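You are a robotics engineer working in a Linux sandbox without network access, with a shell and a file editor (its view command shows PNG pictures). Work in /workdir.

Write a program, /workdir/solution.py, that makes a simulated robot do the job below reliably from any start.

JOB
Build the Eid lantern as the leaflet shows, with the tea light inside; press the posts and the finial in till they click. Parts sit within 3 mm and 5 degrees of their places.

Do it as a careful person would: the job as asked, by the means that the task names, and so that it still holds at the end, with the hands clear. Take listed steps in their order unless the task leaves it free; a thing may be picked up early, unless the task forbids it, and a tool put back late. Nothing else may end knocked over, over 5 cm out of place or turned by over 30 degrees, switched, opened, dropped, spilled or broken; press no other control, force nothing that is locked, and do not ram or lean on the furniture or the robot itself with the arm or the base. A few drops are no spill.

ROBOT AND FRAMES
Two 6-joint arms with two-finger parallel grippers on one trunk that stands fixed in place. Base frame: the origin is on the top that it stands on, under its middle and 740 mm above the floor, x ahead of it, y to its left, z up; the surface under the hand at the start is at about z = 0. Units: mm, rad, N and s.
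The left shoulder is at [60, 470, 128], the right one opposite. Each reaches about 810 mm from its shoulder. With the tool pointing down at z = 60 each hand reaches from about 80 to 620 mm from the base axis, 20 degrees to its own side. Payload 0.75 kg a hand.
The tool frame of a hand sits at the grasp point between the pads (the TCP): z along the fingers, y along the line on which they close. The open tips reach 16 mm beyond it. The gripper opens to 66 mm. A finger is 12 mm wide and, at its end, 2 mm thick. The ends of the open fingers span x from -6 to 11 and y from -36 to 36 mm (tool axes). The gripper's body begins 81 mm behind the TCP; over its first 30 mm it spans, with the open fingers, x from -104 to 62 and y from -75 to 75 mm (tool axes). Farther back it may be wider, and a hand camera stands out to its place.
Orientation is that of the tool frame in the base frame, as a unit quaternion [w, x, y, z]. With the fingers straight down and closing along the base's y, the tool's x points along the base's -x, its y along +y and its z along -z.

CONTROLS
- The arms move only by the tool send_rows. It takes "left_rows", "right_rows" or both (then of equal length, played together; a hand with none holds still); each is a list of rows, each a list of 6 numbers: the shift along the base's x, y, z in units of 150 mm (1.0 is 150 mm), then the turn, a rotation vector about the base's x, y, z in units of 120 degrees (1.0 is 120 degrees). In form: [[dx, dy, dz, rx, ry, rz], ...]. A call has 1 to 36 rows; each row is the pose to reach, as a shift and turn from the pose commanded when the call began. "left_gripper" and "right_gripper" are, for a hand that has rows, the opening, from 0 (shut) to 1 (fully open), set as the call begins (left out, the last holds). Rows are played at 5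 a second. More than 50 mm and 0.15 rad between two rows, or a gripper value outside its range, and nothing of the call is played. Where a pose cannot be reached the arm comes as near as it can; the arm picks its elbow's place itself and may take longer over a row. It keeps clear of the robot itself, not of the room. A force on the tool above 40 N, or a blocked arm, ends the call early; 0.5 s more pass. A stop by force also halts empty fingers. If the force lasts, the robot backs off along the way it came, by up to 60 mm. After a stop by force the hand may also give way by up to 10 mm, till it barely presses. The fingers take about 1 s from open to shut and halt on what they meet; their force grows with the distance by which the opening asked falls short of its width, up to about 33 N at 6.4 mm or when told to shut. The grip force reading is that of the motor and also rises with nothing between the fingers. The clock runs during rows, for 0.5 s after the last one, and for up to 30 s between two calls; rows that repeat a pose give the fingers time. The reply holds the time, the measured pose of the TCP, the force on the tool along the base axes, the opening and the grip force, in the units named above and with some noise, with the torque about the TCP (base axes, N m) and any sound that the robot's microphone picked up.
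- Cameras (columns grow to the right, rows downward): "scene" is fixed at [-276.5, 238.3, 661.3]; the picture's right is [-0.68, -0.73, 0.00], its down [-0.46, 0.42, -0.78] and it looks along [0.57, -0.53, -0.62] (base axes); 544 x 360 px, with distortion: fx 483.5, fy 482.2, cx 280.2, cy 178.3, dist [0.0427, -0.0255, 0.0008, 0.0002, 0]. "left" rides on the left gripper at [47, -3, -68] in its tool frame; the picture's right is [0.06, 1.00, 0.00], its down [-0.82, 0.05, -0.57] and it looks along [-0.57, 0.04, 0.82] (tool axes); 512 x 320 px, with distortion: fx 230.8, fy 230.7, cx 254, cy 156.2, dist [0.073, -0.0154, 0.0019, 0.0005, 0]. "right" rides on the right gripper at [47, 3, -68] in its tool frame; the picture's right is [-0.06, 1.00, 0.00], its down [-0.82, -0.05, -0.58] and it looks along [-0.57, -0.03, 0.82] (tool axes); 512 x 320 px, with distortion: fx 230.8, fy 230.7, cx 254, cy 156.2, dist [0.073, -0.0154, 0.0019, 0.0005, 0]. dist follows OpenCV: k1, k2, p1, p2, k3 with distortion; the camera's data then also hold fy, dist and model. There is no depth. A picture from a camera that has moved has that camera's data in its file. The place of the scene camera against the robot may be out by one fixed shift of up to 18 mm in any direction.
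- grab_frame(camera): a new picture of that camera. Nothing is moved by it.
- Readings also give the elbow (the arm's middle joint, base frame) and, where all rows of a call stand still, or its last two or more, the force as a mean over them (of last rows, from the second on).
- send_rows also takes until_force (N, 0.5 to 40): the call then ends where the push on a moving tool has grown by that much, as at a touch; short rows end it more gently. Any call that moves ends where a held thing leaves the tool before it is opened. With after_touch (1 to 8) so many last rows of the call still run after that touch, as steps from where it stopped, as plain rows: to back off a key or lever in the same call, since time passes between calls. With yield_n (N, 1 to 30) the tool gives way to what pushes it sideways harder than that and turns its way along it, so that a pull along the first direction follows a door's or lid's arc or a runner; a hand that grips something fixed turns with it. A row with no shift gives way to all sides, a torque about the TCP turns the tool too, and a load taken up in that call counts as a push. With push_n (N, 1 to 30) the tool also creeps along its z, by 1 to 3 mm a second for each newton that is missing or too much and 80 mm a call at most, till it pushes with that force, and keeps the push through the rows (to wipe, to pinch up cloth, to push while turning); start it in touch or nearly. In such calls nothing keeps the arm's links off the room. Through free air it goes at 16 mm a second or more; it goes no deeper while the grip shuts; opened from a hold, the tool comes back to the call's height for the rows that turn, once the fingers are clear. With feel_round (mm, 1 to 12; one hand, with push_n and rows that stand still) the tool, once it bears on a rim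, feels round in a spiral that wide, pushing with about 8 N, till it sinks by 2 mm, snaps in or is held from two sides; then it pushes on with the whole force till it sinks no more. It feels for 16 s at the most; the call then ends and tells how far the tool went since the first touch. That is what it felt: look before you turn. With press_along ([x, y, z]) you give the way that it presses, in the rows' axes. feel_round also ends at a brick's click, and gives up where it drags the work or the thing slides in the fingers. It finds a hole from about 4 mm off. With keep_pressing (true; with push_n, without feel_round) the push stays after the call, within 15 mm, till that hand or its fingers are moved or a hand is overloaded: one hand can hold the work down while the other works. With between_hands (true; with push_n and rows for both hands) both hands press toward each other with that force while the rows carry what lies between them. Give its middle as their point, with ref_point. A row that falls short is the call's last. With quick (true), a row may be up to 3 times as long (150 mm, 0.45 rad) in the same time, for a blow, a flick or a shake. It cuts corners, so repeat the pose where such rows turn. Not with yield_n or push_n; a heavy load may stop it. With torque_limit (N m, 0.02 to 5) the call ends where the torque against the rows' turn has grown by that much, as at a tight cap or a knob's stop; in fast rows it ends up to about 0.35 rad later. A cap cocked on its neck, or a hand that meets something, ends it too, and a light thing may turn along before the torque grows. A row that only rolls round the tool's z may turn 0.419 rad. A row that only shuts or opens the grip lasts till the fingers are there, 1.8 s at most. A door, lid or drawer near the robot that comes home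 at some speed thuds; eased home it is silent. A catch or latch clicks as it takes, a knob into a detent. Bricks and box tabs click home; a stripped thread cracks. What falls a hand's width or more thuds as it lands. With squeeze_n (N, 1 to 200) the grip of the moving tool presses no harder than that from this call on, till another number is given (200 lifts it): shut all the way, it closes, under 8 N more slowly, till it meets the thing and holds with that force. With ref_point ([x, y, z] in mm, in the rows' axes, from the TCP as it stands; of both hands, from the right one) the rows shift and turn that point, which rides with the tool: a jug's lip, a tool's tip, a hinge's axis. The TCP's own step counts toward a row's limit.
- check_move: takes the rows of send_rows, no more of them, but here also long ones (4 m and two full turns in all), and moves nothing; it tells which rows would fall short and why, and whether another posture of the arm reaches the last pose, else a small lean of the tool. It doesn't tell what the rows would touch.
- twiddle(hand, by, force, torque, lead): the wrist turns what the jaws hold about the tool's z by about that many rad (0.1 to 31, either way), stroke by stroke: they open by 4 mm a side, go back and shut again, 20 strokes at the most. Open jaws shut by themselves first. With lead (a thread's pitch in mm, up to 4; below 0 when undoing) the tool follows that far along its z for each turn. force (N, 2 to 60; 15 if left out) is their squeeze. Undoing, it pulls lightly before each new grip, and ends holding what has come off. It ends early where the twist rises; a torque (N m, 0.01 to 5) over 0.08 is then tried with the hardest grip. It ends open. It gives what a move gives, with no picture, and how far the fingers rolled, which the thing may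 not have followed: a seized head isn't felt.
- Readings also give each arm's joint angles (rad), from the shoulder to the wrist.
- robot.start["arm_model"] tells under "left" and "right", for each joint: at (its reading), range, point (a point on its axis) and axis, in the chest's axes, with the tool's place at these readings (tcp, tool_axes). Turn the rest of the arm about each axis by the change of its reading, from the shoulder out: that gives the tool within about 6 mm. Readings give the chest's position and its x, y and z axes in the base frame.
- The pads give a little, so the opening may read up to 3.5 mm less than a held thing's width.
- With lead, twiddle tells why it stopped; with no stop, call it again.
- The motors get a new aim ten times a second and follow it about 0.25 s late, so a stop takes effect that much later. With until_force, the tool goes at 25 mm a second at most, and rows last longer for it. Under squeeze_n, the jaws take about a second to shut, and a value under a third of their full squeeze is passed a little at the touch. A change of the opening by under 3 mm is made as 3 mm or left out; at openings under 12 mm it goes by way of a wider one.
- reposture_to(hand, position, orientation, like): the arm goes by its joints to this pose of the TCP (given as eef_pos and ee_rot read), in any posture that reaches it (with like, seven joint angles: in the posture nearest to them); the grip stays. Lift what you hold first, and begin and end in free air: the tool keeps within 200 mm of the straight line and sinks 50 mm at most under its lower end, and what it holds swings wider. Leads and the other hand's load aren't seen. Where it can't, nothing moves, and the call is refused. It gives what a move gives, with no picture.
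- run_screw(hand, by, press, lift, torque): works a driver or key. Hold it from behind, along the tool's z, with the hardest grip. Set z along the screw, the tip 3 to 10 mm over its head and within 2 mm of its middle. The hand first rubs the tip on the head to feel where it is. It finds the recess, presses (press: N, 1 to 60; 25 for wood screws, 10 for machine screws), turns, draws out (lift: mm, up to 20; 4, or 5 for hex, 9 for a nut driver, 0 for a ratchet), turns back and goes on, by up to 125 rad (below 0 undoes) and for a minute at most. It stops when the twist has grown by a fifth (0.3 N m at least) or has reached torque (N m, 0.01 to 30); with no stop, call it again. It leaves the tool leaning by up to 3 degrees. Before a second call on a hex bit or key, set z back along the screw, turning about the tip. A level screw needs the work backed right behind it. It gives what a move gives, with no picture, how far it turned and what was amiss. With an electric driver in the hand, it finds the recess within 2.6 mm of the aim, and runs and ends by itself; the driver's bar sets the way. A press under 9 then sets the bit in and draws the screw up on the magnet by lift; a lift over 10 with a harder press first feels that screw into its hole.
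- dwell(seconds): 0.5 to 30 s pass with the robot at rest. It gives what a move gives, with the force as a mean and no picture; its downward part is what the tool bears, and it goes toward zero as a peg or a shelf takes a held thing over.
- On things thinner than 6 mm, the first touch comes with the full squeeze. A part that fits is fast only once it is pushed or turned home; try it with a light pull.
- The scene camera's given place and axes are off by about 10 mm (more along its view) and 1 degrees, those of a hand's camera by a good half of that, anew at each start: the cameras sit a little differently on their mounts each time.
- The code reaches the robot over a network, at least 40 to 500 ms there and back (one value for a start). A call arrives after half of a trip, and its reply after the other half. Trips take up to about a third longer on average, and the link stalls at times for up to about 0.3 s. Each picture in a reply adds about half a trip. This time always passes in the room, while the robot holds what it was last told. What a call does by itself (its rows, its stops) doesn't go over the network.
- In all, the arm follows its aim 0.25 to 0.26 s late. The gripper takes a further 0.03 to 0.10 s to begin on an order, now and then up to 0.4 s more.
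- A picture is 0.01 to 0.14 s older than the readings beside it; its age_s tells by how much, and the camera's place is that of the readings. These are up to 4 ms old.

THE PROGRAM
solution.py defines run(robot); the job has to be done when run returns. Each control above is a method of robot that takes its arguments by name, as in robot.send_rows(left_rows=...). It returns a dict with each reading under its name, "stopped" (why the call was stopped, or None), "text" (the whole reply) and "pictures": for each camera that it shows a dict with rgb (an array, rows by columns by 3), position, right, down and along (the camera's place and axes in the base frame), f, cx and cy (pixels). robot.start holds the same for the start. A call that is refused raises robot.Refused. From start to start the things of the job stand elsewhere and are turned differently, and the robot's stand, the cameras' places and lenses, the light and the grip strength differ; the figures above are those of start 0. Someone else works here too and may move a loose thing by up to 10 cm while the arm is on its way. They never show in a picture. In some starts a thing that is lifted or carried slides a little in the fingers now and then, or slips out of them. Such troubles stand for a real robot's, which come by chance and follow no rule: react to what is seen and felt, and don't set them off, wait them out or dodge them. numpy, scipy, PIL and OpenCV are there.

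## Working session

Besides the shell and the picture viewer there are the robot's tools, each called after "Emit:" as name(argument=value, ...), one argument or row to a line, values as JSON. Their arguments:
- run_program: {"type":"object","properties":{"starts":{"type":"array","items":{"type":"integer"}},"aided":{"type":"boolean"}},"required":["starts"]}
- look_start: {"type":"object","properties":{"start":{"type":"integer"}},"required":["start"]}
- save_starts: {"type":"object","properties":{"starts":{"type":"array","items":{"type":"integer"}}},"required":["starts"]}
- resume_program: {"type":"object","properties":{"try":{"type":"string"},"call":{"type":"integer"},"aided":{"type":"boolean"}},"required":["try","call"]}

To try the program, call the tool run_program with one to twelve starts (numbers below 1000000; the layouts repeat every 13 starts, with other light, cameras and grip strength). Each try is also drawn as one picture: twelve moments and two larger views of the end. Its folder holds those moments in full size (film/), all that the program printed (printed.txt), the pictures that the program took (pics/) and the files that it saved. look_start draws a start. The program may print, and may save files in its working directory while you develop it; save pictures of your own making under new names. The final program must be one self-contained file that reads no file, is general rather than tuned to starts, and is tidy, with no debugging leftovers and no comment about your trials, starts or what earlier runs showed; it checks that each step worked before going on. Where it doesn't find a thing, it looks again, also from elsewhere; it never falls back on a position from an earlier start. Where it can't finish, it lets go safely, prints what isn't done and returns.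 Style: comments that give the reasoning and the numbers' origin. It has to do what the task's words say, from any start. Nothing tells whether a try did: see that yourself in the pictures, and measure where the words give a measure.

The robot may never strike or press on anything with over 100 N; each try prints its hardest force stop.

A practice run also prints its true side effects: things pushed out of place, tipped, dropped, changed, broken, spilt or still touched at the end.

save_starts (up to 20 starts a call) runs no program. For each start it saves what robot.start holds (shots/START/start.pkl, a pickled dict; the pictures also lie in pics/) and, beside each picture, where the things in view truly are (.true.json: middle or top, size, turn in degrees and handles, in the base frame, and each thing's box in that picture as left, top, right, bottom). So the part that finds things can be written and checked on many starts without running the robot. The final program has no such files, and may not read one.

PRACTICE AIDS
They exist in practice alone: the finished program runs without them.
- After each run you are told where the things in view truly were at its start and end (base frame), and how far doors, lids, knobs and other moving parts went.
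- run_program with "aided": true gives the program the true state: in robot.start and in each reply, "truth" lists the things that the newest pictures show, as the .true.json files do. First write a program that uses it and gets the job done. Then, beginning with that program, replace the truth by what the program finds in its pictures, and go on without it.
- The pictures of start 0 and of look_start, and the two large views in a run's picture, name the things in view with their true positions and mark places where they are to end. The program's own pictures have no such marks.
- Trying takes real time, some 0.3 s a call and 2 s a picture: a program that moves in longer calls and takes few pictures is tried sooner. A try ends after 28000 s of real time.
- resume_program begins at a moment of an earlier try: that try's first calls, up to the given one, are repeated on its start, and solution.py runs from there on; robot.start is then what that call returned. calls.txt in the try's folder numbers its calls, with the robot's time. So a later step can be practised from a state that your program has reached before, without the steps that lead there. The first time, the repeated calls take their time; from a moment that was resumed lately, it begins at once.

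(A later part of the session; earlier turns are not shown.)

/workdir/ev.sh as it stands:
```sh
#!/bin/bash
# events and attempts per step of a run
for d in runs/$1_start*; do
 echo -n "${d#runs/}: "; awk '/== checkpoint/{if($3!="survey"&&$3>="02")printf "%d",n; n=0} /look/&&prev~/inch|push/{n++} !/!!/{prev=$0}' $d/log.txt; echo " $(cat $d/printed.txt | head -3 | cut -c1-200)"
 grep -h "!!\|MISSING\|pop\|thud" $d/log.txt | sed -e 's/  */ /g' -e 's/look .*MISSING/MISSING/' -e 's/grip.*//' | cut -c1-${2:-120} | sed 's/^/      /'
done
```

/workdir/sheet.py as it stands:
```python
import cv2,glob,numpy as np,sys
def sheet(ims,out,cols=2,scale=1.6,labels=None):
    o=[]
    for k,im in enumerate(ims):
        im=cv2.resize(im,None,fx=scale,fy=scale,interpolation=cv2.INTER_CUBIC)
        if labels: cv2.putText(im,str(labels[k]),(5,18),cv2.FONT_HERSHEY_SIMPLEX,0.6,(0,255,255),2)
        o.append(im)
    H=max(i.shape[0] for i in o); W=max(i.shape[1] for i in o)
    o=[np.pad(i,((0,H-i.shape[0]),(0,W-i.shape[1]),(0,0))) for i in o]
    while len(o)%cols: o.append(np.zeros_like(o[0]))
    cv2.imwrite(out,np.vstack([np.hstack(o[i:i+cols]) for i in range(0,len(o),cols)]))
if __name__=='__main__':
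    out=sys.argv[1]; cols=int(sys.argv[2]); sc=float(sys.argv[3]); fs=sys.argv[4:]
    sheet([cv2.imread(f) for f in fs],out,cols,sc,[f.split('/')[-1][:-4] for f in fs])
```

Emit:
run_program(
  starts=[67,71,69,86,87,88,89,90,91,92,93,94],
  aided=true,
)

```text
start 67: the program ran to its end; ended at 540 s after 411 calls; force stops 0; side effects: none; picture: runs/054_start67/film.png
truly, at the start (base frame, mm): lantern base middle [330.0, -213.0, 11.0], turned 171.0 degrees; green lantern panel middle [420.0, 38.0, 57.0], turned -67.0 degrees; purple lantern panel middle [389.0, 25.0, 57.0], turned -67.0 degrees; purple lantern panel middle [326.0, -2.0, 57.0], turned -67.0 degrees; green lantern panel middle [357.0, 11.0, 57.0], turned -67.0 degrees; battery tea light middle [229.0, -354.0, 26.0], turned -151.0 degrees; lantern roof middle [423.0, -448.0, 39.0], turned 1.0 degrees; lantern post middle [218.0, -18.0, 65.0], turned -67.0 degrees; lantern post middle [240.0, -69.0, 65.0], turned -67.0 degrees; lantern post middle [269.0, 4.0, 65.0], turned -67.0 degrees; lantern post middle [290.0, -48.0, 65.0], turned -67.0 degrees; crescent finial middle [151.0, -272.0, 9.0], turned 148.0 degrees; green t-shirt middle [304.0, 208.0, 23.0], its own corners (two of the hem, then the upper outer ends) [[215.0, 188.0, 2.0], [285.0, 129.0, 15.0], [359.0, 120.0, 11.0], [269.0, 309.0, 1.0]], the middle of its top edge [411.0, 175.0, 14.0], 24% lying open; lantern parts board middle [321.0, -439.0, 10.0], turned -98.0 degrees; lantern leaflet middle [619.0, -220.0, 133.0], turned -90.0 degrees; lantern parts rack middle [316.0, -6.0, 11.0], turned -67.0 degrees
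truly, at the end (base frame, mm): lantern base middle [325.0, -209.0, 11.0], turned 173.0 degrees; purple lantern panel middle [331.0, -167.0, 67.0], turned 173.0 degrees; green lantern panel middle [283.0, -205.0, 67.0], turned -97.0 degrees; lantern roof middle [326.0, -209.0, 142.0], turned 83.0 degrees; lantern post middle [278.0, -246.0, 62.0], turned -7.0 degrees; lantern post middle [289.0, -162.0, 62.0], turned -7.0 degrees; lantern post middle [372.0, -173.0, 62.0], turned -7.0 degrees; crescent finial middle [326.0, -209.0, 186.0], turned -97.0 degrees; green t-shirt middle [304.0, 208.0, 23.0], its own corners (two of the hem, then the upper outer ends) [[215.0, 188.0, 2.0], [285.0, 129.0, 15.0], [359.0, 120.0, 11.0], [269.0, 309.0, 1.0]], the middle of its top edge [411.0, 175.0, 14.0], 24% lying open; lantern parts rack middle [316.0, -7.0, 11.0], turned -67.0 degrees; lantern parts board middle [321.0, -439.0, 10.0], turned -98.0 degrees
The lantern is built.

start 71: the program ran to its end; ended at 725 s after 480 calls; force stops 0; side effects: none; picture: runs/054_start71/film.png
truly, at the start (base frame, mm): lantern base middle [338.0, -187.0, 11.0], turned -96.0 degrees; green lantern panel middle [402.0, 19.0, 57.0], turned -95.0 degrees; purple lantern panel middle [368.0, 22.0, 57.0], turned -95.0 degrees; purple lantern panel middle [300.0, 28.0, 57.0], turned -95.0 degrees; green lantern panel middle [334.0, 25.0, 57.0], turned -95.0 degrees; battery tea light middle [145.0, -158.0, 18.0], turned 165.0 degrees; lantern roof middle [319.0, -487.0, 37.0], turned -119.0 degrees; lantern post middle [198.0, 65.0, 65.0], turned -95.0 degrees; lantern post middle [193.0, 10.0, 65.0], turned -95.0 degrees; lantern post middle [252.0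, 60.0, 65.0], turned -95.0 degrees; lantern post middle [247.0, 5.0, 65.0], turned -95.0 degrees; crescent finial middle [353.0, -372.0, 17.0], turned -174.0 degrees; green t-shirt middle [304.0, 258.0, 23.0], its own corners (two of the hem, then the upper outer ends) [[215.0, 238.0, 2.0], [285.0, 179.0, 15.0], [359.0, 170.0, 11.0], [269.0, 359.0, 1.0]], the middle of its top edge [411.0, 225.0, 14.0], 24% lying open; lantern parts board middle [280.0, -383.0, 10.0], turned -113.0 degrees; lantern leaflet middle [587.0, -235.0, 133.0], turned -90.0 degrees
truly, at the end (base frame, mm): lantern base middle [336.0, -195.0, 11.0], turned -95.0 degrees; purple lantern panel middle [340.0, -153.0, 67.0], turned 175.0 degrees; green lantern panel middle [294.0, -191.0, 67.0], turned -95.0 degrees; lantern roof middle [335.0, -195.0, 142.0], turned -5.0 degrees; lantern post middle [290.0, -233.0, 62.0], turned -95.0 degrees; lantern post middle [297.0, -150.0, 62.0], turned -95.0 degrees; lantern post middle [381.0, -157.0, 62.0], turned -95.0 degrees; crescent finial middle [335.0, -196.0, 186.0], turned 85.0 degrees; green t-shirt middle [304.0, 258.0, 23.0], its own corners (two of the hem, then the upper outer ends) [[215.0, 238.0, 2.0], [285.0, 179.0, 15.0], [359.0, 170.0, 11.0], [269.0, 359.0, 1.0]], the middle of its top edge [411.0, 225.0, 14.0], 24% lying open; lantern parts board middle [280.0, -382.0, 10.0], turned -113.0 degrees; lantern parts rack middle [291.0, 29.0, 11.0], turned -95.0 degrees; lantern leaflet middle [587.0, -235.0, 133.0], turned -90.0 degrees
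The lantern is built.

start 69: the program ran to its end; ended at 537 s after 397 calls; force stops 0; side effects: none; picture: runs/054_start69/film.png
truly, at the start (base frame, mm): lantern base middle [281.0, -191.0, 11.0], turned 177.0 degrees; green lantern panel middle [462.0, -46.0, 57.0], turned -96.0 degrees; purple lantern panel middle [428.0, -43.0, 57.0], turned -96.0 degrees; purple lantern panel middle [360.0, -36.0, 57.0], turned -96.0 degrees; green lantern panel middle [394.0, -40.0, 57.0], turned -96.0 degrees; battery tea light middle [349.0, -537.0, 18.0], turned -109.0 degrees; lantern roof middle [376.0, -325.0, 39.0], turned -88.0 degrees; lantern post middle [258.0, 2.0, 65.0], turned -96.0 degrees; lantern post middle [252.0, -54.0, 65.0], turned -96.0 degrees; lantern post middle [312.0, -4.0, 65.0], turned -96.0 degrees; lantern post middle [307.0, -59.0, 65.0], turned -96.0 degrees; crescent finial middle [203.0, -482.0, 9.0], turned 40.0 degrees; green t-shirt middle [304.0, 208.0, 23.0], its own corners (two of the hem, then the upper outer ends) [[215.0, 188.0, 2.0], [285.0, 129.0, 15.0], [359.0, 120.0, 11.0], [269.0, 309.0, 1.0]], the middle of its top edge [411.0, 175.0, 14.0], 24% lying open; lantern parts board middle [325.0, -405.0, 10.0], turned -90.0 degrees; lantern leaflet middle [612.0, -211.0, 133.0], turned -92.0 degrees; lantern parts rack middle [349.0, -35.0, 11.0], turned -96.0 degrees
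truly, at the end (base frame, mm): lantern base middle [276.0, -197.0, 11.0], turned 179.0 degrees; purple lantern panel middle [278.0, -154.0, 67.0], turned 179.0 degrees; green lantern panel middle [234.0, -195.0, 67.0], turned -91.0 degrees; lantern roof middle [275.0, -197.0, 142.0], turned -91.0 degrees; lantern post middle [233.0, -238.0, 62.0], turned -91.0 degrees; lantern post middle [235.0, -154.0, 62.0], turned -91.0 degrees; lantern post middle [319.0, -156.0, 62.0], turned -91.0 degrees; crescent finial middle [275.0, -197.0, 186.0], turned -92.0 degrees; green t-shirt middle [304.0, 208.0, 23.0], its own corners (two of the hem, then the upper outer ends) [[215.0, 188.0, 2.0], [285.0, 129.0, 15.0], [359.0, 120.0, 11.0], [269.0, 309.0, 1.0]], the middle of its top edge [411.0, 175.0, 14.0], 24% lying open; lantern parts rack middle [348.0, -36.0, 11.0], turned -96.0 degrees; lantern parts board middle [325.0, -405.0, 10.0], turned -90.0 degrees
The lantern is built.

start 86: the program ran to its end; ended at 708 s after 412 calls; force stops 0; side effects: none; picture: runs/054_start86/film.png
truly, at the start (base frame, mm): lantern base middle [281.0, -224.0, 11.0], turned -102.0 degrees; green lantern panel middle [381.0, -55.0, 57.0], turned -106.0 degrees; purple lantern panel middle [348.0, -45.0, 57.0], turned -106.0 degrees; purple lantern panel middle [283.0, -26.0, 57.0], turned -106.0 degrees; green lantern panel middle [316.0, -35.0, 57.0], turned -106.0 degrees; battery tea light middle [397.0, -202.0, 18.0], turned -54.0 degrees; lantern roof middle [386.0, -456.0, 37.0], turned 0.0 degrees; lantern post middle [190.0, 31.0, 65.0], turned -106.0 degrees; lantern post middle [174.0, -23.0, 65.0], turned -106.0 degrees; lantern post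 middle [242.0, 16.0, 65.0], turned -106.0 degrees; lantern post middle [226.0, -38.0, 65.0], turned -106.0 degrees; crescent finial middle [459.0, -276.0, 9.0], turned 101.0 degrees; green t-shirt middle [304.0, 208.0, 23.0], its own corners (two of the hem, then the upper outer ends) [[215.0, 188.0, 2.0], [285.0, 129.0, 15.0], [359.0, 120.0, 11.0], [269.0, 309.0, 1.0]], the middle of its top edge [411.0, 175.0, 14.0], 24% lying open; lantern parts board middle [295.0, -395.0, 10.0], turned -96.0 degrees; lantern leaflet middle [605.0, -221.0, 133.0], turned -90.0 degrees; lantern parts rack middle [273.0, -23.0, 11.0], turned -106.0 degrees
truly, at the end (base frame, mm): lantern base middle [276.0, -229.0, 11.0], turned -101.0 degrees; purple lantern panel middle [283.0, -187.0, 67.0], turned 169.0 degrees; green lantern panel middle [234.0, -221.0, 67.0], turned -101.0 degrees; lantern roof middle [275.0, -229.0, 142.0], turned 79.0 degrees; lantern post middle [226.0, -262.0, 62.0], turned -101.0 degrees; lantern post middle [243.0, -180.0, 62.0], turned -102.0 degrees; lantern post middle [325.0, -196.0, 62.0], turned -101.0 degrees; crescent finial middle [275.0, -230.0, 186.0], turned 79.0 degrees; green t-shirt middle [304.0, 208.0, 23.0], its own corners (two of the hem, then the upper outer ends) [[215.0, 188.0, 2.0], [285.0, 129.0, 15.0], [359.0, 120.0, 11.0], [269.0, 309.0, 1.0]], the middle of its top edge [411.0, 175.0, 14.0], 24% lying open; lantern parts rack middle [272.0, -23.0, 11.0], turned -106.0 degrees; lantern parts board middle [295.0, -395.0, 10.0], turned -96.0 degrees
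The lantern is built.

start 87: the program ran to its end; ended at 549 s after 372 calls; force stops 0; side effects: none; picture: runs/054_start87/film.png
truly, at the start (base frame, mm): lantern base middle [367.0, -228.0, 11.0], turned 6.0 degrees; green lantern panel middle [350.0, -14.0, 57.0], turned -79.0 degrees; purple lantern panel middle [317.0, -20.0, 57.0], turned -79.0 degrees; purple lantern panel middle [250.0, -34.0, 57.0], turned -79.0 degrees; green lantern panel middle [283.0, -27.0, 57.0], turned -79.0 degrees; battery tea light middle [239.0, -374.0, 26.0], turned 86.0 degrees; lantern roof middle [388.0, -434.0, 39.0], turned 162.0 degrees; lantern post middle [141.0, -27.0, 65.0], turned -79.0 degrees; lantern post middle [152.0, -82.0, 65.0], turned -79.0 degrees; lantern post middle [195.0, -16.0, 65.0], turned -79.0 degrees; lantern post middle [206.0, -71.0, 65.0], turned -79.0 degrees; crescent finial middle [271.0, -523.0, 9.0], turned 141.0 degrees; lantern parts board middle [280.0, -409.0, 10.0], turned -90.0 degrees; green t-shirt middle [304.0, 208.0, 23.0], its own corners (two of the hem, then the upper outer ends) [[215.0, 188.0, 2.0], [285.0, 129.0, 15.0], [359.0, 120.0, 11.0], [269.0, 309.0, 1.0]], the middle of its top edge [411.0, 175.0, 14.0], 24% lying open; lantern leaflet middle [619.0, -220.0, 133.0], turned -90.0 degrees
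truly, at the end (base frame, mm): lantern base middle [364.0, -231.0, 11.0], turned 2.0 degrees; green lantern panel middle [363.0, -189.0, 67.0], turned -179.0 degrees; purple lantern panel middle [322.0, -232.0, 67.0], turned -89.0 degrees; lantern roof middle [363.0, -230.0, 142.0], turned -178.0 degrees; lantern post middle [324.0, -274.0, 62.0], turned -179.0 degrees; lantern post middle [321.0, -190.0, 62.0], turned -179.0 degrees; lantern post middle [405.0, -187.0, 62.0], turned -178.0 degrees; crescent finial middle [364.0, -230.0, 186.0], turned -178.0 degrees; green t-shirt middle [304.0, 208.0, 23.0], its own corners (two of the hem, then the upper outer ends) [[215.0, 188.0, 2.0], [285.0, 129.0, 15.0], [359.0, 120.0, 11.0], [269.0, 309.0, 1.0]], the middle of its top edge [411.0, 175.0, 14.0], 24% lying open; lantern parts rack middle [237.0, -39.0, 11.0], turned -78.0 degrees; lantern leaflet middle [619.0, -220.0, 133.0], turned -90.0 degrees; lantern parts board middle [280.0, -409.0, 10.0], turned -90.0 degrees
The lantern is built.

start 88: the program ran to its end; ended at 654 s after 366 calls; force stops 0; side effects: none; picture: runs/054_start88/film.png
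truly, at the start (base frame, mm): lantern base middle [386.0, -207.0, 11.0], turned 75.0 degrees; green lantern panel middle [336.0, 7.0, 57.0], turned -85.0 degrees; purple lantern panel middle [302.0, 5.0, 57.0], turned -85.0 degrees; purple lantern panel middle [234.0, -1.0, 57.0], turned -85.0 degrees; green lantern panel middle [268.0, 2.0, 57.0], turned -85.0 degrees; battery tea light middle [246.0, -347.0, 26.0], turned -134.0 degrees; lantern roof middle [190.0, -162.0, 31.0], turned 107.0 degrees; lantern post middle [126.0, 19.0, 65.0], turned -85.0 degrees; lantern post middle [131.0, -37.0, 65.0], turned -85.0 degrees; lantern post middle [181.0, 23.0, 65.0], turned -85.0 degrees; lantern post middle [186.0, -33.0, 65.0], turned -85.0 degrees; crescent finial middle [424.0, -365.0, 9.0], turned -32.0 degrees; lantern parts rack middle [223.0, -2.0, 11.0], turned -85.0 degrees; lantern parts board middle [286.0, -376.0, 10.0], turned -88.0 degrees; green t-shirt middle [254.0, 258.0, 23.0], its own corners (two of the hem, then the upper outer ends) [[165.0, 238.0, 2.0], [235.0, 179.0, 15.0], [309.0, 170.0, 11.0], [219.0, 359.0, 1.0]], the middle of its top edge [361.0, 225.0, 14.0], 24% lying open; lantern leaflet middle [571.0, -110.0, 133.0], turned -90.0 degrees
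truly, at the end (base frame, mm): lantern base middle [376.0, -214.0, 11.0], turned 78.0 degrees; green lantern panel middle [417.0, -223.0, 67.0], turned -102.0 degrees; purple lantern panel middle [366.0, -255.0, 67.0], turned 168.0 degrees; purple lantern panel middle [385.0, -173.0, 67.0], turned 168.0 degrees; green lantern panel middle [335.0, -205.0, 67.0], turned -102.0 degrees; lantern roof middle [376.0, -214.0, 142.0], turned 78.0 degrees; lantern post middle [326.0, -246.0, 62.0], turned -102.0 degrees; lantern post middle [343.0, -164.0, 62.0], turned -103.0 degrees; lantern post middle [426.0, -182.0, 62.0], turned -102.0 degrees; crescent finial middle [376.0, -214.0, 186.0], turned 78.0 degrees; green t-shirt middle [254.0, 258.0, 23.0], its own corners (two of the hem, then the upper outer ends) [[165.0, 238.0, 2.0], [235.0, 179.0, 15.0], [309.0, 170.0, 11.0], [219.0, 359.0, 1.0]], the middle of its top edge [361.0, 225.0, 14.0], 24% lying open; lantern parts board middle [286.0, -376.0, 10.0], turned -88.0 degrees; lantern parts rack middle [223.0, -2.0, 11.0], turned -86.0 degrees; lantern leaflet middle [571.0, -110.0, 133.0], turned -90.0 degrees
The lantern is built.

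start 89: the program ran to its end; ended at 612 s after 414 calls; force stops 0; side effects: none; picture: runs/054_start89/film.png
truly, at the start (base frame, mm): lantern base middle [402.0, -250.0, 11.0], turned -7.0 degrees; green lantern panel middle [415.0, -57.0, 57.0], turned -91.0 degrees; purple lantern panel middle [382.0, -57.0, 57.0], turned -91.0 degrees; purple lantern panel middle [314.0, -56.0, 57.0], turned -91.0 degrees; green lantern panel middle [348.0, -57.0, 57.0], turned -91.0 degrees; battery tea light middle [409.0, -365.0, 26.0], turned -110.0 degrees; lantern roof middle [167.0, -213.0, 31.0], turned -14.0 degrees; lantern post middle [208.0, -27.0, 65.0], turned -91.0 degrees; lantern post middle [207.0, -83.0, 65.0], turned -91.0 degrees; lantern post middle [263.0, -27.0, 65.0], turned -91.0 degrees; lantern post middle [262.0, -83.0, 65.0], turned -91.0 degrees; crescent finial middle [373.0, -458.0, 17.0], turned 154.0 degrees; lantern parts board middle [308.0, -423.0, 10.0], turned -94.0 degrees; lantern leaflet middle [604.0, -239.0, 133.0], turned -90.0 degrees; green t-shirt middle [304.0, 208.0, 23.0], its own corners (two of the hem, then the upper outer ends) [[215.0, 188.0, 2.0], [285.0, 129.0, 15.0], [359.0, 120.0, 11.0], [269.0, 309.0, 1.0]], the middle of its top edge [411.0, 175.0, 14.0], 24% lying open
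truly, at the end (base frame, mm): lantern base middle [394.0, -256.0, 11.0], turned -8.0 degrees; green lantern panel middle [400.0, -214.0, 67.0], turned 172.0 degrees; purple lantern panel middle [353.0, -250.0, 67.0], turned -98.0 degrees; lantern roof middle [394.0, -256.0, 142.0], turned -98.0 degrees; lantern post middle [347.0, -292.0, 62.0], turned 172.0 degrees; lantern post middle [358.0, -209.0, 62.0], turned -99.0 degrees; lantern post middle [441.0, -220.0, 62.0], turned 172.0 degrees; crescent finial middle [394.0, -256.0, 186.0], turned -8.0 degrees; green t-shirt middle [304.0, 208.0, 23.0], its own corners (two of the hem, then the upper outer ends) [[215.0, 188.0, 2.0], [285.0, 129.0, 15.0], [359.0, 120.0, 11.0], [269.0, 309.0, 1.0]], the middle of its top edge [411.0, 175.0, 14.0], 24% lying open; lantern leaflet middle [604.0, -239.0, 133.0], turned -90.0 degrees; lantern parts rack middle [303.0, -56.0, 11.0], turned -91.0 degrees; lantern parts board middle [309.0, -423.0, 10.0], turned -94.0 degrees
The lantern is built.

start 90: the program ran to its end; ended at 577 s after 394 calls; force stops 0; side effects: none; picture: runs/054_start90/film.png
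truly, at the start (base frame, mm): lantern base middle [285.0, -191.0, 11.0], turned 174.0 degrees; green lantern panel middle [417.0, -26.0, 57.0], turned -101.0 degrees; purple lantern panel middle [384.0, -19.0, 57.0], turned -101.0 degrees; purple lantern panel middle [317.0, -6.0, 57.0], turned -101.0 degrees; green lantern panel middle [350.0, -12.0, 57.0], turned -101.0 degrees; battery tea light middle [93.0, -231.0, 18.0], turned -60.0 degrees; lantern roof middle [327.0, -416.0, 39.0], turned -116.0 degrees; lantern post middle [219.0, 42.0, 65.0], turned -101.0 degrees; lantern post middle [208.0, -13.0, 65.0], turned -101.0 degrees; lantern post middle [273.0, 32.0, 65.0], turned -101.0 degrees; lantern post middle [262.0, -23.0, 65.0], turned -101.0 degrees; crescent finial middle [392.0, -230.0, 9.0], turned 143.0 degrees; green t-shirt middle [254.0, 258.0, 23.0], its own corners (two of the hem, then the upper outer ends) [[165.0, 238.0, 2.0], [235.0, 179.0, 15.0], [309.0, 170.0, 11.0], [219.0, 359.0, 1.0]], the middle of its top edge [361.0, 225.0, 14.0], 24% lying open; lantern parts board middle [311.0, -390.0, 10.0], turned -88.0 degrees; lantern leaflet middle [569.0, -170.0, 133.0], turned -90.0 degrees
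truly, at the end (base frame, mm): lantern base middle [274.0, -196.0, 11.0], turned 177.0 degrees; purple lantern panel middle [277.0, -154.0, 67.0], turned 177.0 degrees; green lantern panel middle [232.0, -193.0, 67.0], turned -93.0 degrees; lantern roof middle [273.0, -197.0, 142.0], turned -3.0 degrees; lantern post middle [230.0, -236.0, 62.0], turned -93.0 degrees; lantern post middle [235.0, -152.0, 62.0], turned -93.0 degrees; lantern post middle [318.0, -156.0, 62.0], turned -93.0 degrees; crescent finial middle [273.0, -197.0, 186.0], turned -94.0 degrees; green t-shirt middle [254.0, 258.0, 23.0], its own corners (two of the hem, then the upper outer ends) [[165.0, 238.0, 2.0], [235.0, 179.0, 15.0], [309.0, 170.0, 11.0], [219.0, 359.0, 1.0]], the middle of its top edge [361.0, 225.0, 14.0], 24% lying open; lantern parts rack middle [307.0, -3.0, 11.0], turned -101.0 degrees; lantern parts board middle [311.0, -390.0, 10.0], turned -88.0 degrees
The lantern is built.

start 91: the program ran to its end; ended at 625 s after 407 calls; force stops 0; side effects: none; picture: runs/054_start91/film.png
truly, at the start (base frame, mm): lantern base middle [360.0, -145.0, 11.0], turned -20.0 degrees; green lantern panel middle [330.0, 8.0, 57.0], turned -94.0 degrees; purple lantern panel middle [296.0, 11.0, 57.0], turned -94.0 degrees; purple lantern panel middle [228.0, 16.0, 57.0], turned -94.0 degrees; green lantern panel middle [262.0, 14.0, 57.0], turned -94.0 degrees; battery tea light middle [132.0, -168.0, 18.0], turned -154.0 degrees; lantern roof middle [305.0, -445.0, 37.0], turned -145.0 degrees; lantern post middle [125.0, 53.0, 65.0], turned -94.0 degrees; lantern post middle [121.0, -3.0, 65.0], turned -94.0 degrees; lantern post middle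 [180.0, 48.0, 65.0], turned -94.0 degrees; lantern post middle [176.0, -8.0, 65.0], turned -94.0 degrees; crescent finial middle [378.0, -265.0, 9.0], turned 87.0 degrees; lantern parts board middle [282.0, -347.0, 10.0], turned -95.0 degrees; green t-shirt middle [254.0, 258.0, 23.0], its own corners (two of the hem, then the upper outer ends) [[165.0, 238.0, 2.0], [235.0, 179.0, 15.0], [309.0, 170.0, 11.0], [219.0, 359.0, 1.0]], the middle of its top edge [361.0, 225.0, 14.0], 24% lying open; lantern leaflet middle [569.0, -170.0, 133.0], turned -90.0 degrees
truly, at the end (base frame, mm): lantern base middle [355.0, -153.0, 11.0], turned -23.0 degrees; purple lantern panel middle [372.0, -115.0, 67.0], turned 157.0 degrees; green lantern panel middle [317.0, -137.0, 67.0], turned -114.0 degrees; lantern roof middle [355.0, -154.0, 142.0], turned -113.0 degrees; lantern post middle [300.0, -175.0, 62.0], turned -114.0 degrees; lantern post middle [334.0, -98.0, 62.0], turned -113.0 degrees; lantern post middle [411.0, -132.0, 62.0], turned -113.0 degrees; crescent finial middle [355.0, -154.0, 186.0], turned 66.0 degrees; green t-shirt middle [254.0, 258.0, 23.0], its own corners (two of the hem, then the upper outer ends) [[165.0, 238.0, 2.0], [235.0, 179.0, 15.0], [309.0, 170.0, 11.0], [219.0, 359.0, 1.0]], the middle of its top edge [361.0, 225.0, 14.0], 24% lying open; lantern parts rack middle [218.0, 17.0, 11.0], turned -94.0 degrees; lantern leaflet middle [569.0, -170.0, 133.0], turned -90.0 degrees; lantern parts board middle [283.0, -347.0, 10.0], turned -95.0 degrees
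The lantern is built.

start 92: the program ran to its end; ended at 657 s after 413 calls; force stops 0; side effects: none; picture: runs/054_start92/film.png
truly, at the start (base frame, mm): lantern base middle [344.0, -171.0, 11.0], turned -43.0 degrees; green lantern panel middle [431.0, 12.0, 57.0], turned -86.0 degrees; purple lantern panel middle [397.0, 10.0, 57.0], turned -86.0 degrees; purple lantern panel middle [329.0, 6.0, 57.0], turned -86.0 degrees; green lantern panel middle [363.0, 8.0, 57.0], turned -86.0 degrees; battery tea light middle [475.0, -136.0, 18.0], turned -58.0 degrees; lantern roof middle [409.0, -403.0, 37.0], turned -1.0 degrees; lantern post middle [222.0, 27.0, 65.0], turned -86.0 degrees; lantern post middle [225.0, -29.0, 65.0], turned -86.0 degrees; lantern post middle [277.0, 30.0, 65.0], turned -86.0 degrees; lantern post middle [280.0, -26.0, 65.0], turned -86.0 degrees; crescent finial middle [302.0, -470.0, 17.0], turned 158.0 degrees; lantern parts rack middle [318.0, 5.0, 11.0], turned -86.0 degrees; green t-shirt middle [304.0, 208.0, 23.0], its own corners (two of the hem, then the upper outer ends) [[215.0, 188.0, 2.0], [285.0, 129.0, 15.0], [359.0, 120.0, 11.0], [269.0, 309.0, 1.0]], the middle of its top edge [411.0, 175.0, 14.0], 24% lying open; lantern parts board middle [289.0, -454.0, 10.0], turned -88.0 degrees; lantern leaflet middle [618.0, -235.0, 133.0], turned -90.0 degrees
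truly, at the end (base frame, mm): lantern base middle [340.0, -175.0, 11.0], turned -44.0 degrees; green lantern panel middle [370.0, -205.0, 67.0], turned -134.0 degrees; purple lantern panel middle [310.0, -205.0, 67.0], turned 135.0 degrees; purple lantern panel middle [369.0, -144.0, 67.0], turned 136.0 degrees; green lantern panel middle [309.0, -146.0, 67.0], turned -135.0 degrees; battery tea light middle [340.0, -176.0, 36.0], turned -122.0 degrees; lantern roof middle [340.0, -176.0, 142.0], turned 46.0 degrees; lantern post middle [280.0, -176.0, 62.0], turned -135.0 degrees; lantern post middle [339.0, -116.0, 62.0], turned -134.0 degrees; lantern post middle [341.0, -235.0, 62.0], turned -134.0 degrees; lantern post middle [399.0, -174.0, 62.0], turned -134.0 degrees; crescent finial middle [340.0, -177.0, 186.0], turned 46.0 degrees; green t-shirt middle [304.0, 208.0, 23.0], its own corners (two of the hem, then the upper outer ends) [[215.0, 188.0, 2.0], [285.0, 129.0, 15.0], [359.0, 120.0, 11.0], [269.0, 309.0, 1.0]], the middle of its top edge [411.0, 175.0, 14.0], 24% lying open; lantern parts rack middle [318.0, 4.0, 11.0], turned -86.0 degrees; lantern leaflet middle [618.0, -235.0, 133.0], turned -90.0 degrees
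The lantern is built.

start 93: the program ran to its end; ended at 590 s after 391 calls; force stops 0; side effects: none; picture: runs/054_start93/film.png
truly, at the start (base frame, mm): lantern base middle [330.0, -213.0, 11.0], turned 171.0 degrees; green lantern panel middle [420.0, 38.0, 57.0], turned -67.0 degrees; purple lantern panel middle [389.0, 25.0, 57.0], turned -67.0 degrees; purple lantern panel middle [326.0, -2.0, 57.0], turned -67.0 degrees; green lantern panel middle [357.0, 11.0, 57.0], turned -67.0 degrees; battery tea light middle [229.0, -354.0, 26.0], turned -151.0 degrees; lantern roof middle [423.0, -448.0, 39.0], turned 1.0 degrees; lantern post middle [218.0, -18.0, 65.0], turned -67.0 degrees; lantern post middle [240.0, -69.0, 65.0], turned -67.0 degrees; lantern post middle [269.0, 4.0, 65.0], turned -67.0 degrees; lantern post middle [291.0, -48.0, 65.0], turned -67.0 degrees; crescent finial middle [151.0, -272.0, 9.0], turned 148.0 degrees; lantern parts board middle [322.0, -439.0, 10.0], turned -98.0 degrees; green t-shirt middle [304.0, 208.0, 23.0], its own corners (two of the hem, then the upper outer ends) [[215.0, 188.0, 2.0], [285.0, 129.0, 15.0], [359.0, 120.0, 11.0], [269.0, 309.0, 1.0]], the middle of its top edge [411.0, 175.0, 14.0], 24% lying open; lantern leaflet middle [619.0, -220.0, 133.0], turned -90.0 degrees; lantern parts rack middle [316.0, -6.0, 11.0], turned -67.0 degrees
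truly, at the end (base frame, mm): lantern base middle [327.0, -216.0, 11.0], turned 170.0 degrees; purple lantern panel middle [335.0, -174.0, 67.0], turned 170.0 degrees; green lantern panel middle [286.0, -208.0, 67.0], turned -100.0 degrees; lantern roof middle [328.0, -215.0, 142.0], turned 80.0 degrees; lantern post middle [279.0, -250.0, 62.0], turned -10.0 degrees; lantern post middle [293.0, -167.0, 62.0], turned -10.0 degrees; lantern post middle [376.0, -181.0, 62.0], turned -10.0 degrees; crescent finial middle [328.0, -215.0, 186.0], turned 80.0 degrees; green t-shirt middle [304.0, 208.0, 23.0], its own corners (two of the hem, then the upper outer ends) [[215.0, 188.0, 2.0], [285.0, 129.0, 15.0], [359.0, 120.0, 11.0], [269.0, 309.0, 1.0]], the middle of its top edge [411.0, 175.0, 14.0], 24% lying open; lantern parts rack middle [316.0, -7.0, 11.0], turned -67.0 degrees; lantern parts board middle [322.0, -439.0, 10.0], turned -98.0 degrees
The lantern is built.

start 94: the program ran to its end; ended at 600 s after 430 calls; force stops 0; side effects: none; picture: runs/054_start94/film.png
truly, at the start (base frame, mm): lantern base middle [425.0, -204.0, 11.0], turned 83.0 degrees; green lantern panel middle [356.0, 36.0, 57.0], turned -66.0 degrees; purple lantern panel middle [325.0, 22.0, 57.0], turned -66.0 degrees; purple lantern panel middle [263.0, -6.0, 57.0], turned -66.0 degrees; green lantern panel middle [294.0, 8.0, 57.0], turned -66.0 degrees; battery tea light middle [200.0, -519.0, 18.0], turned -153.0 degrees; lantern roof middle [191.0, -316.0, 37.0], turned -117.0 degrees; lantern post middle [155.0, -24.0, 65.0], turned -66.0 degrees; lantern post middle [178.0, -75.0, 65.0], turned -66.0 degrees; lantern post middle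 [205.0, -1.0, 65.0], turned -66.0 degrees; lantern post middle [228.0, -52.0, 65.0], turned -66.0 degrees; crescent finial middle [311.0, -223.0, 9.0], turned -28.0 degrees; lantern parts rack middle [253.0, -10.0, 11.0], turned -66.0 degrees; green t-shirt middle [304.0, 208.0, 23.0], its own corners (two of the hem, then the upper outer ends) [[215.0, 188.0, 2.0], [285.0, 129.0, 15.0], [359.0, 120.0, 11.0], [269.0, 309.0, 1.0]], the middle of its top edge [411.0, 175.0, 14.0], 24% lying open; lantern parts board middle [289.0, -397.0, 10.0], turned -93.0 degrees; lantern leaflet middle [619.0, -220.0, 133.0], turned -90.0 degrees
truly, at the end (base frame, mm): lantern base middle [422.0, -204.0, 11.0], turned 86.0 degrees; green lantern panel middle [424.0, -163.0, 67.0], turned 176.0 degrees; purple lantern panel middle [463.0, -207.0, 67.0], turned -94.0 degrees; purple lantern panel middle [380.0, -201.0, 67.0], turned -94.0 degrees; green lantern panel middle [419.0, -246.0, 67.0], turned 176.0 degrees; lantern roof middle [421.0, -205.0, 142.0], turned 176.0 degrees; lantern post middle [377.0, -243.0, 62.0], turned 176.0 degrees; lantern post middle [383.0, -159.0, 62.0], turned -95.0 degrees; lantern post middle [460.0, -249.0, 62.0], turned 175.0 degrees; lantern post middle [467.0, -166.0, 62.0], turned -94.0 degrees; crescent finial middle [421.0, -205.0, 186.0], turned -4.0 degrees; green t-shirt middle [304.0, 208.0, 23.0], its own corners (two of the hem, then the upper outer ends) [[215.0, 188.0, 2.0], [285.0, 129.0, 15.0], [359.0, 120.0, 11.0], [269.0, 309.0, 1.0]], the middle of its top edge [411.0, 175.0, 14.0], 24% lying open; lantern leaflet middle [619.0, -220.0, 133.0], turned -90.0 degrees; lantern parts board middle [289.0, -397.0, 10.0], turned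 -93.0 degrees
The lantern is built.
```

```bash
cd /workdir && ./ev.sh 054 130 | grep -v "SLIDE\|MISSING"
```

```text
054_start67: 11111111311 The lantern is built.
054_start69: 11111111111 The lantern is built.
      !! MOVED battery tea light [ 349. -537. 18.] -> [ 331. -587. 18.] yaw -109.0 tilt 0
      138 !! SEARCH tea light
      !! MOVED battery tea light [ 330. -589. 18.] -> [ 321. -614. 18.] yaw -109.0 tilt 0
054_start71: 11111112211 The lantern is built.
      !! MOVED crescent finial [ 353. -372. 17.] -> [ 288. -344. 17.] yaw -29.0 tilt 92
      !! MOVED crescent finial [ 288. -344. 17.] -> [ 271. -346. 19.] yaw -165.0 tilt 77
       14 !! SEARCH finial
       17 !! SEARCH finial
       !! NOT seated green panel [ 1.03 -0.43 3.19 0.32 0.76 0.18]
       !! NOT seated green panel [-0.98 0.41 3.13 -0.32 -0.72 0.17]
      429 !! SEARCH finial
054_start86: 11111111111 The lantern is built.
      !! MOVED battery tea light [ 397. -202. 18.] -> [ 472. -189. 18.] yaw -53.0 tilt 0
       14 !! SEARCH tea light
054_start87: 11111111111 The lantern is built.
054_start88: 11111111111 The lantern is built.
054_start89: 11111111111 The lantern is built.
054_start90: 11111111111 The lantern is built.
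054_start91: 11111111111 The lantern is built.
054_start92: 11111111111 The lantern is built.
054_start93: 11111111111 The lantern is built.
      !! MOVED crescent finial [ 151. -272. 9.] -> [ 131. -280. 10.] yaw 150.0 tilt 85
      !! MOVED crescent finial [ 131. -280. 10.] -> [ 93. -284. 9.] yaw 137.0 tilt 97
       14 !! SEARCH finial
      !! MOVED crescent finial [ 93. -284. 9.] -> [ 70. -281. 8.] yaw 113.0 tilt 108
054_start94: 11111211111 The lantern is built.
       !! NOT seated purple panel [ 1.03 -0.31 2.71 0.33 0.74 0.19]
```

```bash
cd /workdir && grep -n -B22 -A30 "NOT seated" runs/054_start94/log.txt | cut -c1-210
```

```text
197-190  265.0 inch     held [-41.9   -0.3  119.92] [ 0.    0.03 -0.08] F [2.4 2.  0.8] o1.0  
198-191  266.0 inch     held [-41.83  -0.81 118.02] [ 0.    0.03 -0.07] F [2.1 0.6 0.7] o1.0  
199-192  267.0 inch     held [-42.05  -0.28 115.66] [ 0.08  0.12 -0.05] F [2.8 1.6 1.2] o1.0  
200-193  268.0 inch     held [-42.06  -0.17 113.76] [ 0.08  0.12 -0.03] F [1.7 1.9 0.5] o1.0  
201-194  269.0 inch     held [-42.42  -0.4  111.36] [ 0.08  0.12 -0.02] F [2.2 1.4 1. ] o1.0  
202-195  270.0 inch     held [-41.56  -0.08 110.24] [ 0.32  0.21 -0.  ] F [1.7 1.  0.1] o1.0  
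203-196  271.0 inch     held [-41.64   0.78 108.17] [0.31 0.37 0.01] F [1.4 0.4 1.5] o1.0  
204-197  272.0 inch     held [-41.97  -0.21 104.69] [0.24 0.13 0.03] F [1.8 0.9 1.4] o1.0  
205-198  273.0 inch     held [-41.96  -0.32 104.59] [0.24 0.13 0.03] F [0.7 0.6 0.7] o1.0  
206-199   look base 1.00/87 post 0.93/107 post 0.94/132 post 1.00/10 post 1.00/56 purple 0.81/72 tea li 0.85/86 s2.3  grip [ 0.05 -0.1  -0.13  0.08  0.02 -0.02] -> held [-42.53  -0.33 104.45] [0.35 0.1  0.07]
207-200  275.3 inch     held [-41.13   0.51  92.55] [0.63 0.42 0.11] F [0.6 0.6 0.8] o1.0  
208-201  276.9 inch     held [-41.67  -0.26  78.58] [0.78 0.59 0.3 ] F [0.8 0.9 0.8] o1.0  
209-202  278.5 inch     held [-41.21  -0.09  64.6 ] [0.92 0.77 0.23] F [1.4 0.4 2.1] o1.0  
210-203  280.1 inch     held [-40.56  -0.12  50.07] [1.07 0.79 0.16] F [2.2 1.4 1.8] o1.0  
211-204  281.7 inch     held [-40.67  -0.44  35.68] [1.13 0.73 0.25] F [ 1.7 -0.1  4.1] o1.0  
212-205  283.3 inch     held [-42.37  -0.46  20.06] [1.1  0.75 0.35] F [2.  0.1 2. ] o1.0  
213-206  284.3 inch     held [-42.39  -0.35  19.16] [1.1  0.75 0.35] F [ 1.5 -0.5  4.3] o1.0  
214-207  285.5 relax    held [-41.87  -0.17  19.1 ] [1.26 0.77 0.36] F [2.2 0.6 0.5] o1.0  
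215-208  287.1 grip     held [-41.78  -0.06  19.1 ] [1.26 0.77 0.36] F [1.6 1.1 0. ] o15.8  
216-209  288.9 rise     tool [ 392.5 -214.4  151.9] F [ 0.4 -0.9 -2.2] o15.8  
217-210  290.2 travel   tool [ 463.9 -223.7  154. ] F [-2.7 -2.1 -1.2] o15.8  
218-211   look base 0.85/34 post 0.95/98 post 0.94/99 post 0.86/21 post 0.97/115 purple 0.93/45 tea li 0.61/87 s6.3   -> tool [ 463.5 -223.9  153.5]
219:  !! NOT seated purple panel [ 1.03 -0.31  2.71  0.33  0.74  0.19]
220-212  291.8 travel   tool [ 392.6 -212.4  171.5] F [3.4 2.3 0.6] o19.8  
221-213   look base 0.99/84 post 1.00/75 post 0.93/161 post 0.96/71 post 0.99/73 purple 0.81/36 tea li 0.58/85 s3.6   -> tool [ 392.2 -212.5  171.8]
222-214  294.1 straight tool [ 392.5 -212.3  128.4] F [0.  0.4 1.3] o19.8  
223-215   look base 1.00/97 post 0.92/50 post 0.97/202 post 0.98/95 post 0.95/101 purple 0.93/44 tea li 0.56/87 s3.9   -> tool [ 391.9 -211.9  128.3]
224-216  295.3 straight tool [ 392.9 -212.4  115.3] F [-0.7  0.7  1.3] o19.8  
225-217  296.3 inch     tool [ 393.8 -212.8  111.3] F [0.7 1.2 1.9] o19.8  
226-218  297.3 inch     tool [ 393.1 -213.1  109.2] F [0.6 0.  1.1] o19.8  
227-219  299.3 grip     tool [ 393.  -213.2  108.9] F [0.3 0.2 2.2] o1.0  
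228-220  302.9 straight held [-43.56   1.75 131.38] [0.13 1.09 0.49] F [-0.4 -0.4 -1.4] o1.0  
229-221  304.0 travel   held [-41.45  -0.36 139.71] [-0.23  0.2   0.06] F [-0.7 -0.3 -2.3] o1.0  
230-222   look base 0.98/62 post 0.99/88 post 0.98/95 post 0.93/15 post 1.00/53 purple 0.76/78 tea li 0.71/69 s2.6  grip [ 0.69 -0.22  0.61  0.15 -0.92  0.05] -> held [-40.35  -2.11 139.41] [-0.39 -0.69 -0.08]
231-223  305.8 straight held [-41.97   0.35 125.95] [ 0.08  0.11 -0.11] F [0.7 0.1 1.3] o1.0  
232-224   look base 1.00/80 post 0.97/95 post 0.89/107 post 0.75/24 post 1.00/53 purple 0.79/78 tea li 0.74/81 s2.2  grip [-0.09 -0.05 -0.05  0.03 -0.06  0.02] -> held [-42.05   0.42 125.95] [-0.06  0.16 -0.04]
233-225  307.3 inch     held [-41.7    0.72 123.36] [ 0.04  0.06 -0.1 ] F [0.3 0.6 1.2] o1.0  
234-226  308.3 inch     held [-42.78  -0.02 118.48] [ 0.2   0.24 -0.07] F [0.9 1.5 1.1] o1.0  
235-227  309.3 inch     held [-42.33  -0.2  116.58] [ 0.11  0.31 -0.05] F [0.3 1.2 0.5] o1.0  
236-228  310.3 inch     held [-42.21  -0.04 114.82] [ 0.12  0.15 -0.04] F [1.5 1.3 1.4] o1.0  
237-229  311.3 inch     held [-42.39  -0.15 112.52] [ 0.12  0.15 -0.02] F [1.7 0.7 0.9] o1.0  
238-230  312.3 inch     held [-42.39  -0.04 110.02] [ 0.12  0.15 -0.01] F [1.2 1.4 1.5] o1.0  
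239-231  313.5 inch     held [-42.03  -0.2  107.52] [ 0.12  0.15 -0.15] F [0.6 1.2 1. ] o1.0  
240-232  314.4 inch     held [-41.84   0.36 105.86] [ 0.04  0.07 -0.14] F [0.6 0.1 1.2] o1.0  
241-233  315.4 inch     held [-41.66  -0.14 104.05] [-0.04  0.14 -0.12] F [ 1.  -0.2  1. ] o1.0  
242-234   look base 1.00/86 post 0.96/105 post 0.94/127 post 1.00/10 post 0.98/63 purple 0.81/70 tea li 0.79/85 s0.6  grip [-0.09  0.06 -0.01 -0.03 -0.05 -0.  ] -> held [-42.24  -0.11 104.09] [ 0.03  0.16 -0.03
243-235  317.6 inch     held [-41.49   0.96  89.89] [ 0.   -0.07  0.03] F [-0.2  0.9  1.7] o1.0  
244-236  319.2 inch     held [-42.61  -0.5   74.64] [ 0.01 -0.07  0.13] F [0.  0.8 1.3] o1.0  
245-237  320.8 inch     held [-41.75  -0.14  59.37] [ 0.02 -0.07  0.22] F [ 0.6 -0.7  1.1] o1.0  
246-238  322.5 inch     held [-41.81  -0.67  44.29] [-0.04 -0.    0.32] F [0.4 0.5 0.5] o1.0  
247-239  324.1 inch     held [-41.69  -0.25  29.6 ] [-0.02 -0.01  0.32] F [0.9 0.5 1.2] o1.0  
248-240  325.5 inch     held [-41.32  -0.14  19.02] [-0.1   0.05  0.31] F [0.5 0.6 0.5] o1.0  
249-241  326.7 relax    held [-41.7    0.24  18.72] [-0.01 -0.02  0.39] F [-0.2 -0.1  0.1] o1.0  
```

```bash
cd /workdir && grep -h "seated.*panel" runs/05[04]_start*/log.txt | awk '{print}' | sed 's/.*\[//;s/\]//' | sort -k3 -n | awk '{printf "%s ",$3}'; echo; cat relook.py | head -50; cat pix.py
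```

```text
-0.97 -0.94 -0.87 -0.85 -0.81 -0.71 -0.64 -0.62 -0.58 -0.58 -0.57 -0.55 -0.55 -0.55 -0.5 -0.42 -0.4 -0.39 -0.34 -0.32 -0.25 -0.21 -0.18 -0.17 -0.15 -0.06 -0.04 -0.02 0.1 0.13 0.15 0.17 0.19 0.22 0.23 0.24 0.27 0.27 0.32 0.34 0.35 0.37 0.39 0.41 0.42 0.44 0.47 0.47 0.48 0.51 0.52 0.56 0.56 0.6 0.61 0.62 0.65 0.65 0.66 0.66 0.72 0.73 0.74 0.75 0.8 0.81 0.81 0.84 0.85 0.86 0.86 0.87 0.91 0.93 0.93 0.94 0.97 0.98 0.99 1.02 1.04 1.1 1.1 1.1 1.12 1.15 1.16 1.23 2.45 2.71 3.13 3.19 
from dev import *
import os
_c=os.getcwd(); os.chdir('/workdir/tmp'); exec(open('/workdir/devhooks.py').read().split("@hook(Arm,'send')")[0]); 
_h=open('/workdir/devhooks.py').read(); exec(_h[_h.index('def overlay'):_h.index("@hook(World,'fit')")]); os.chdir(_c)
def load(f):
    st,pd,need=pickle.load(open(f,'rb'))
    n=int(f.split('_start')[1].split('/')[0]); J=Job(Fake(n if os.path.exists(f'/workdir/shots/{n}') else n%13)); restore(J,st)
    p=Picture.__new__(Picture); p.__dict__=pd; p.rgb=p.rgb.astype(np.float32)
    return J,p,[J.world.things[i] for i in need]
if __name__=='__main__':
    ims=[]; x0,y0,x1,y1,sc=map(int,sys.argv[1].split(','))
    for f in sys.argv[2:]:
        J,p,need=load(f); fit=J.world.fit([p],J.with_load(*need))
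        print(f[-7:-4],' '.join('%s %.2f/%d'%(t.name[:6],fit.shares[t],fit.counts[t]) for t in fit.shares if fit.counts[t]),'s%.1f'%fit.surprise)
        ims.append(overlay(fit,p,sc)[y0*sc:y1*sc,x0*sc:x1*sc])
    sheet(ims,'/workdir/tmp/s.png',min(len(ims),max(1,1600//((x1-x0)*sc))),1)
import glob,cv2,sys
from sheet import sheet
def pics(d):
    calls=[int(l.split()[0]) for l in open(d+'/calls.txt') if 'grab_frame' in l]
    P=sorted(glob.glob(d+'/pics/*_right.png'))[1:]
    return dict(zip(calls[-len(P):],P))
if __name__=='__main__':
    ims=[];lab=[]
    for a in sys.argv[1:]:
        r,lo,hi=a.split(':'); m=pics('runs/'+r)
        for c in m:
            if int(lo)<=c<=int(hi): ims.append(cv2.resize(cv2.imread(m[c]),None,fx=1.25,fy=1.25)); lab.append(c)
    sheet(ims,'/tmp/a.png',3,1,lab)
```

```bash
cd /workdir && cp runs/054_start94/fit_211.jpg /tmp/a.jpg && ls runs/054_start94 | head -5
```

```text
calls.txt
cp_00.pkl
cp_01.pkl
cp_02.pkl
cp_03.pkl
```

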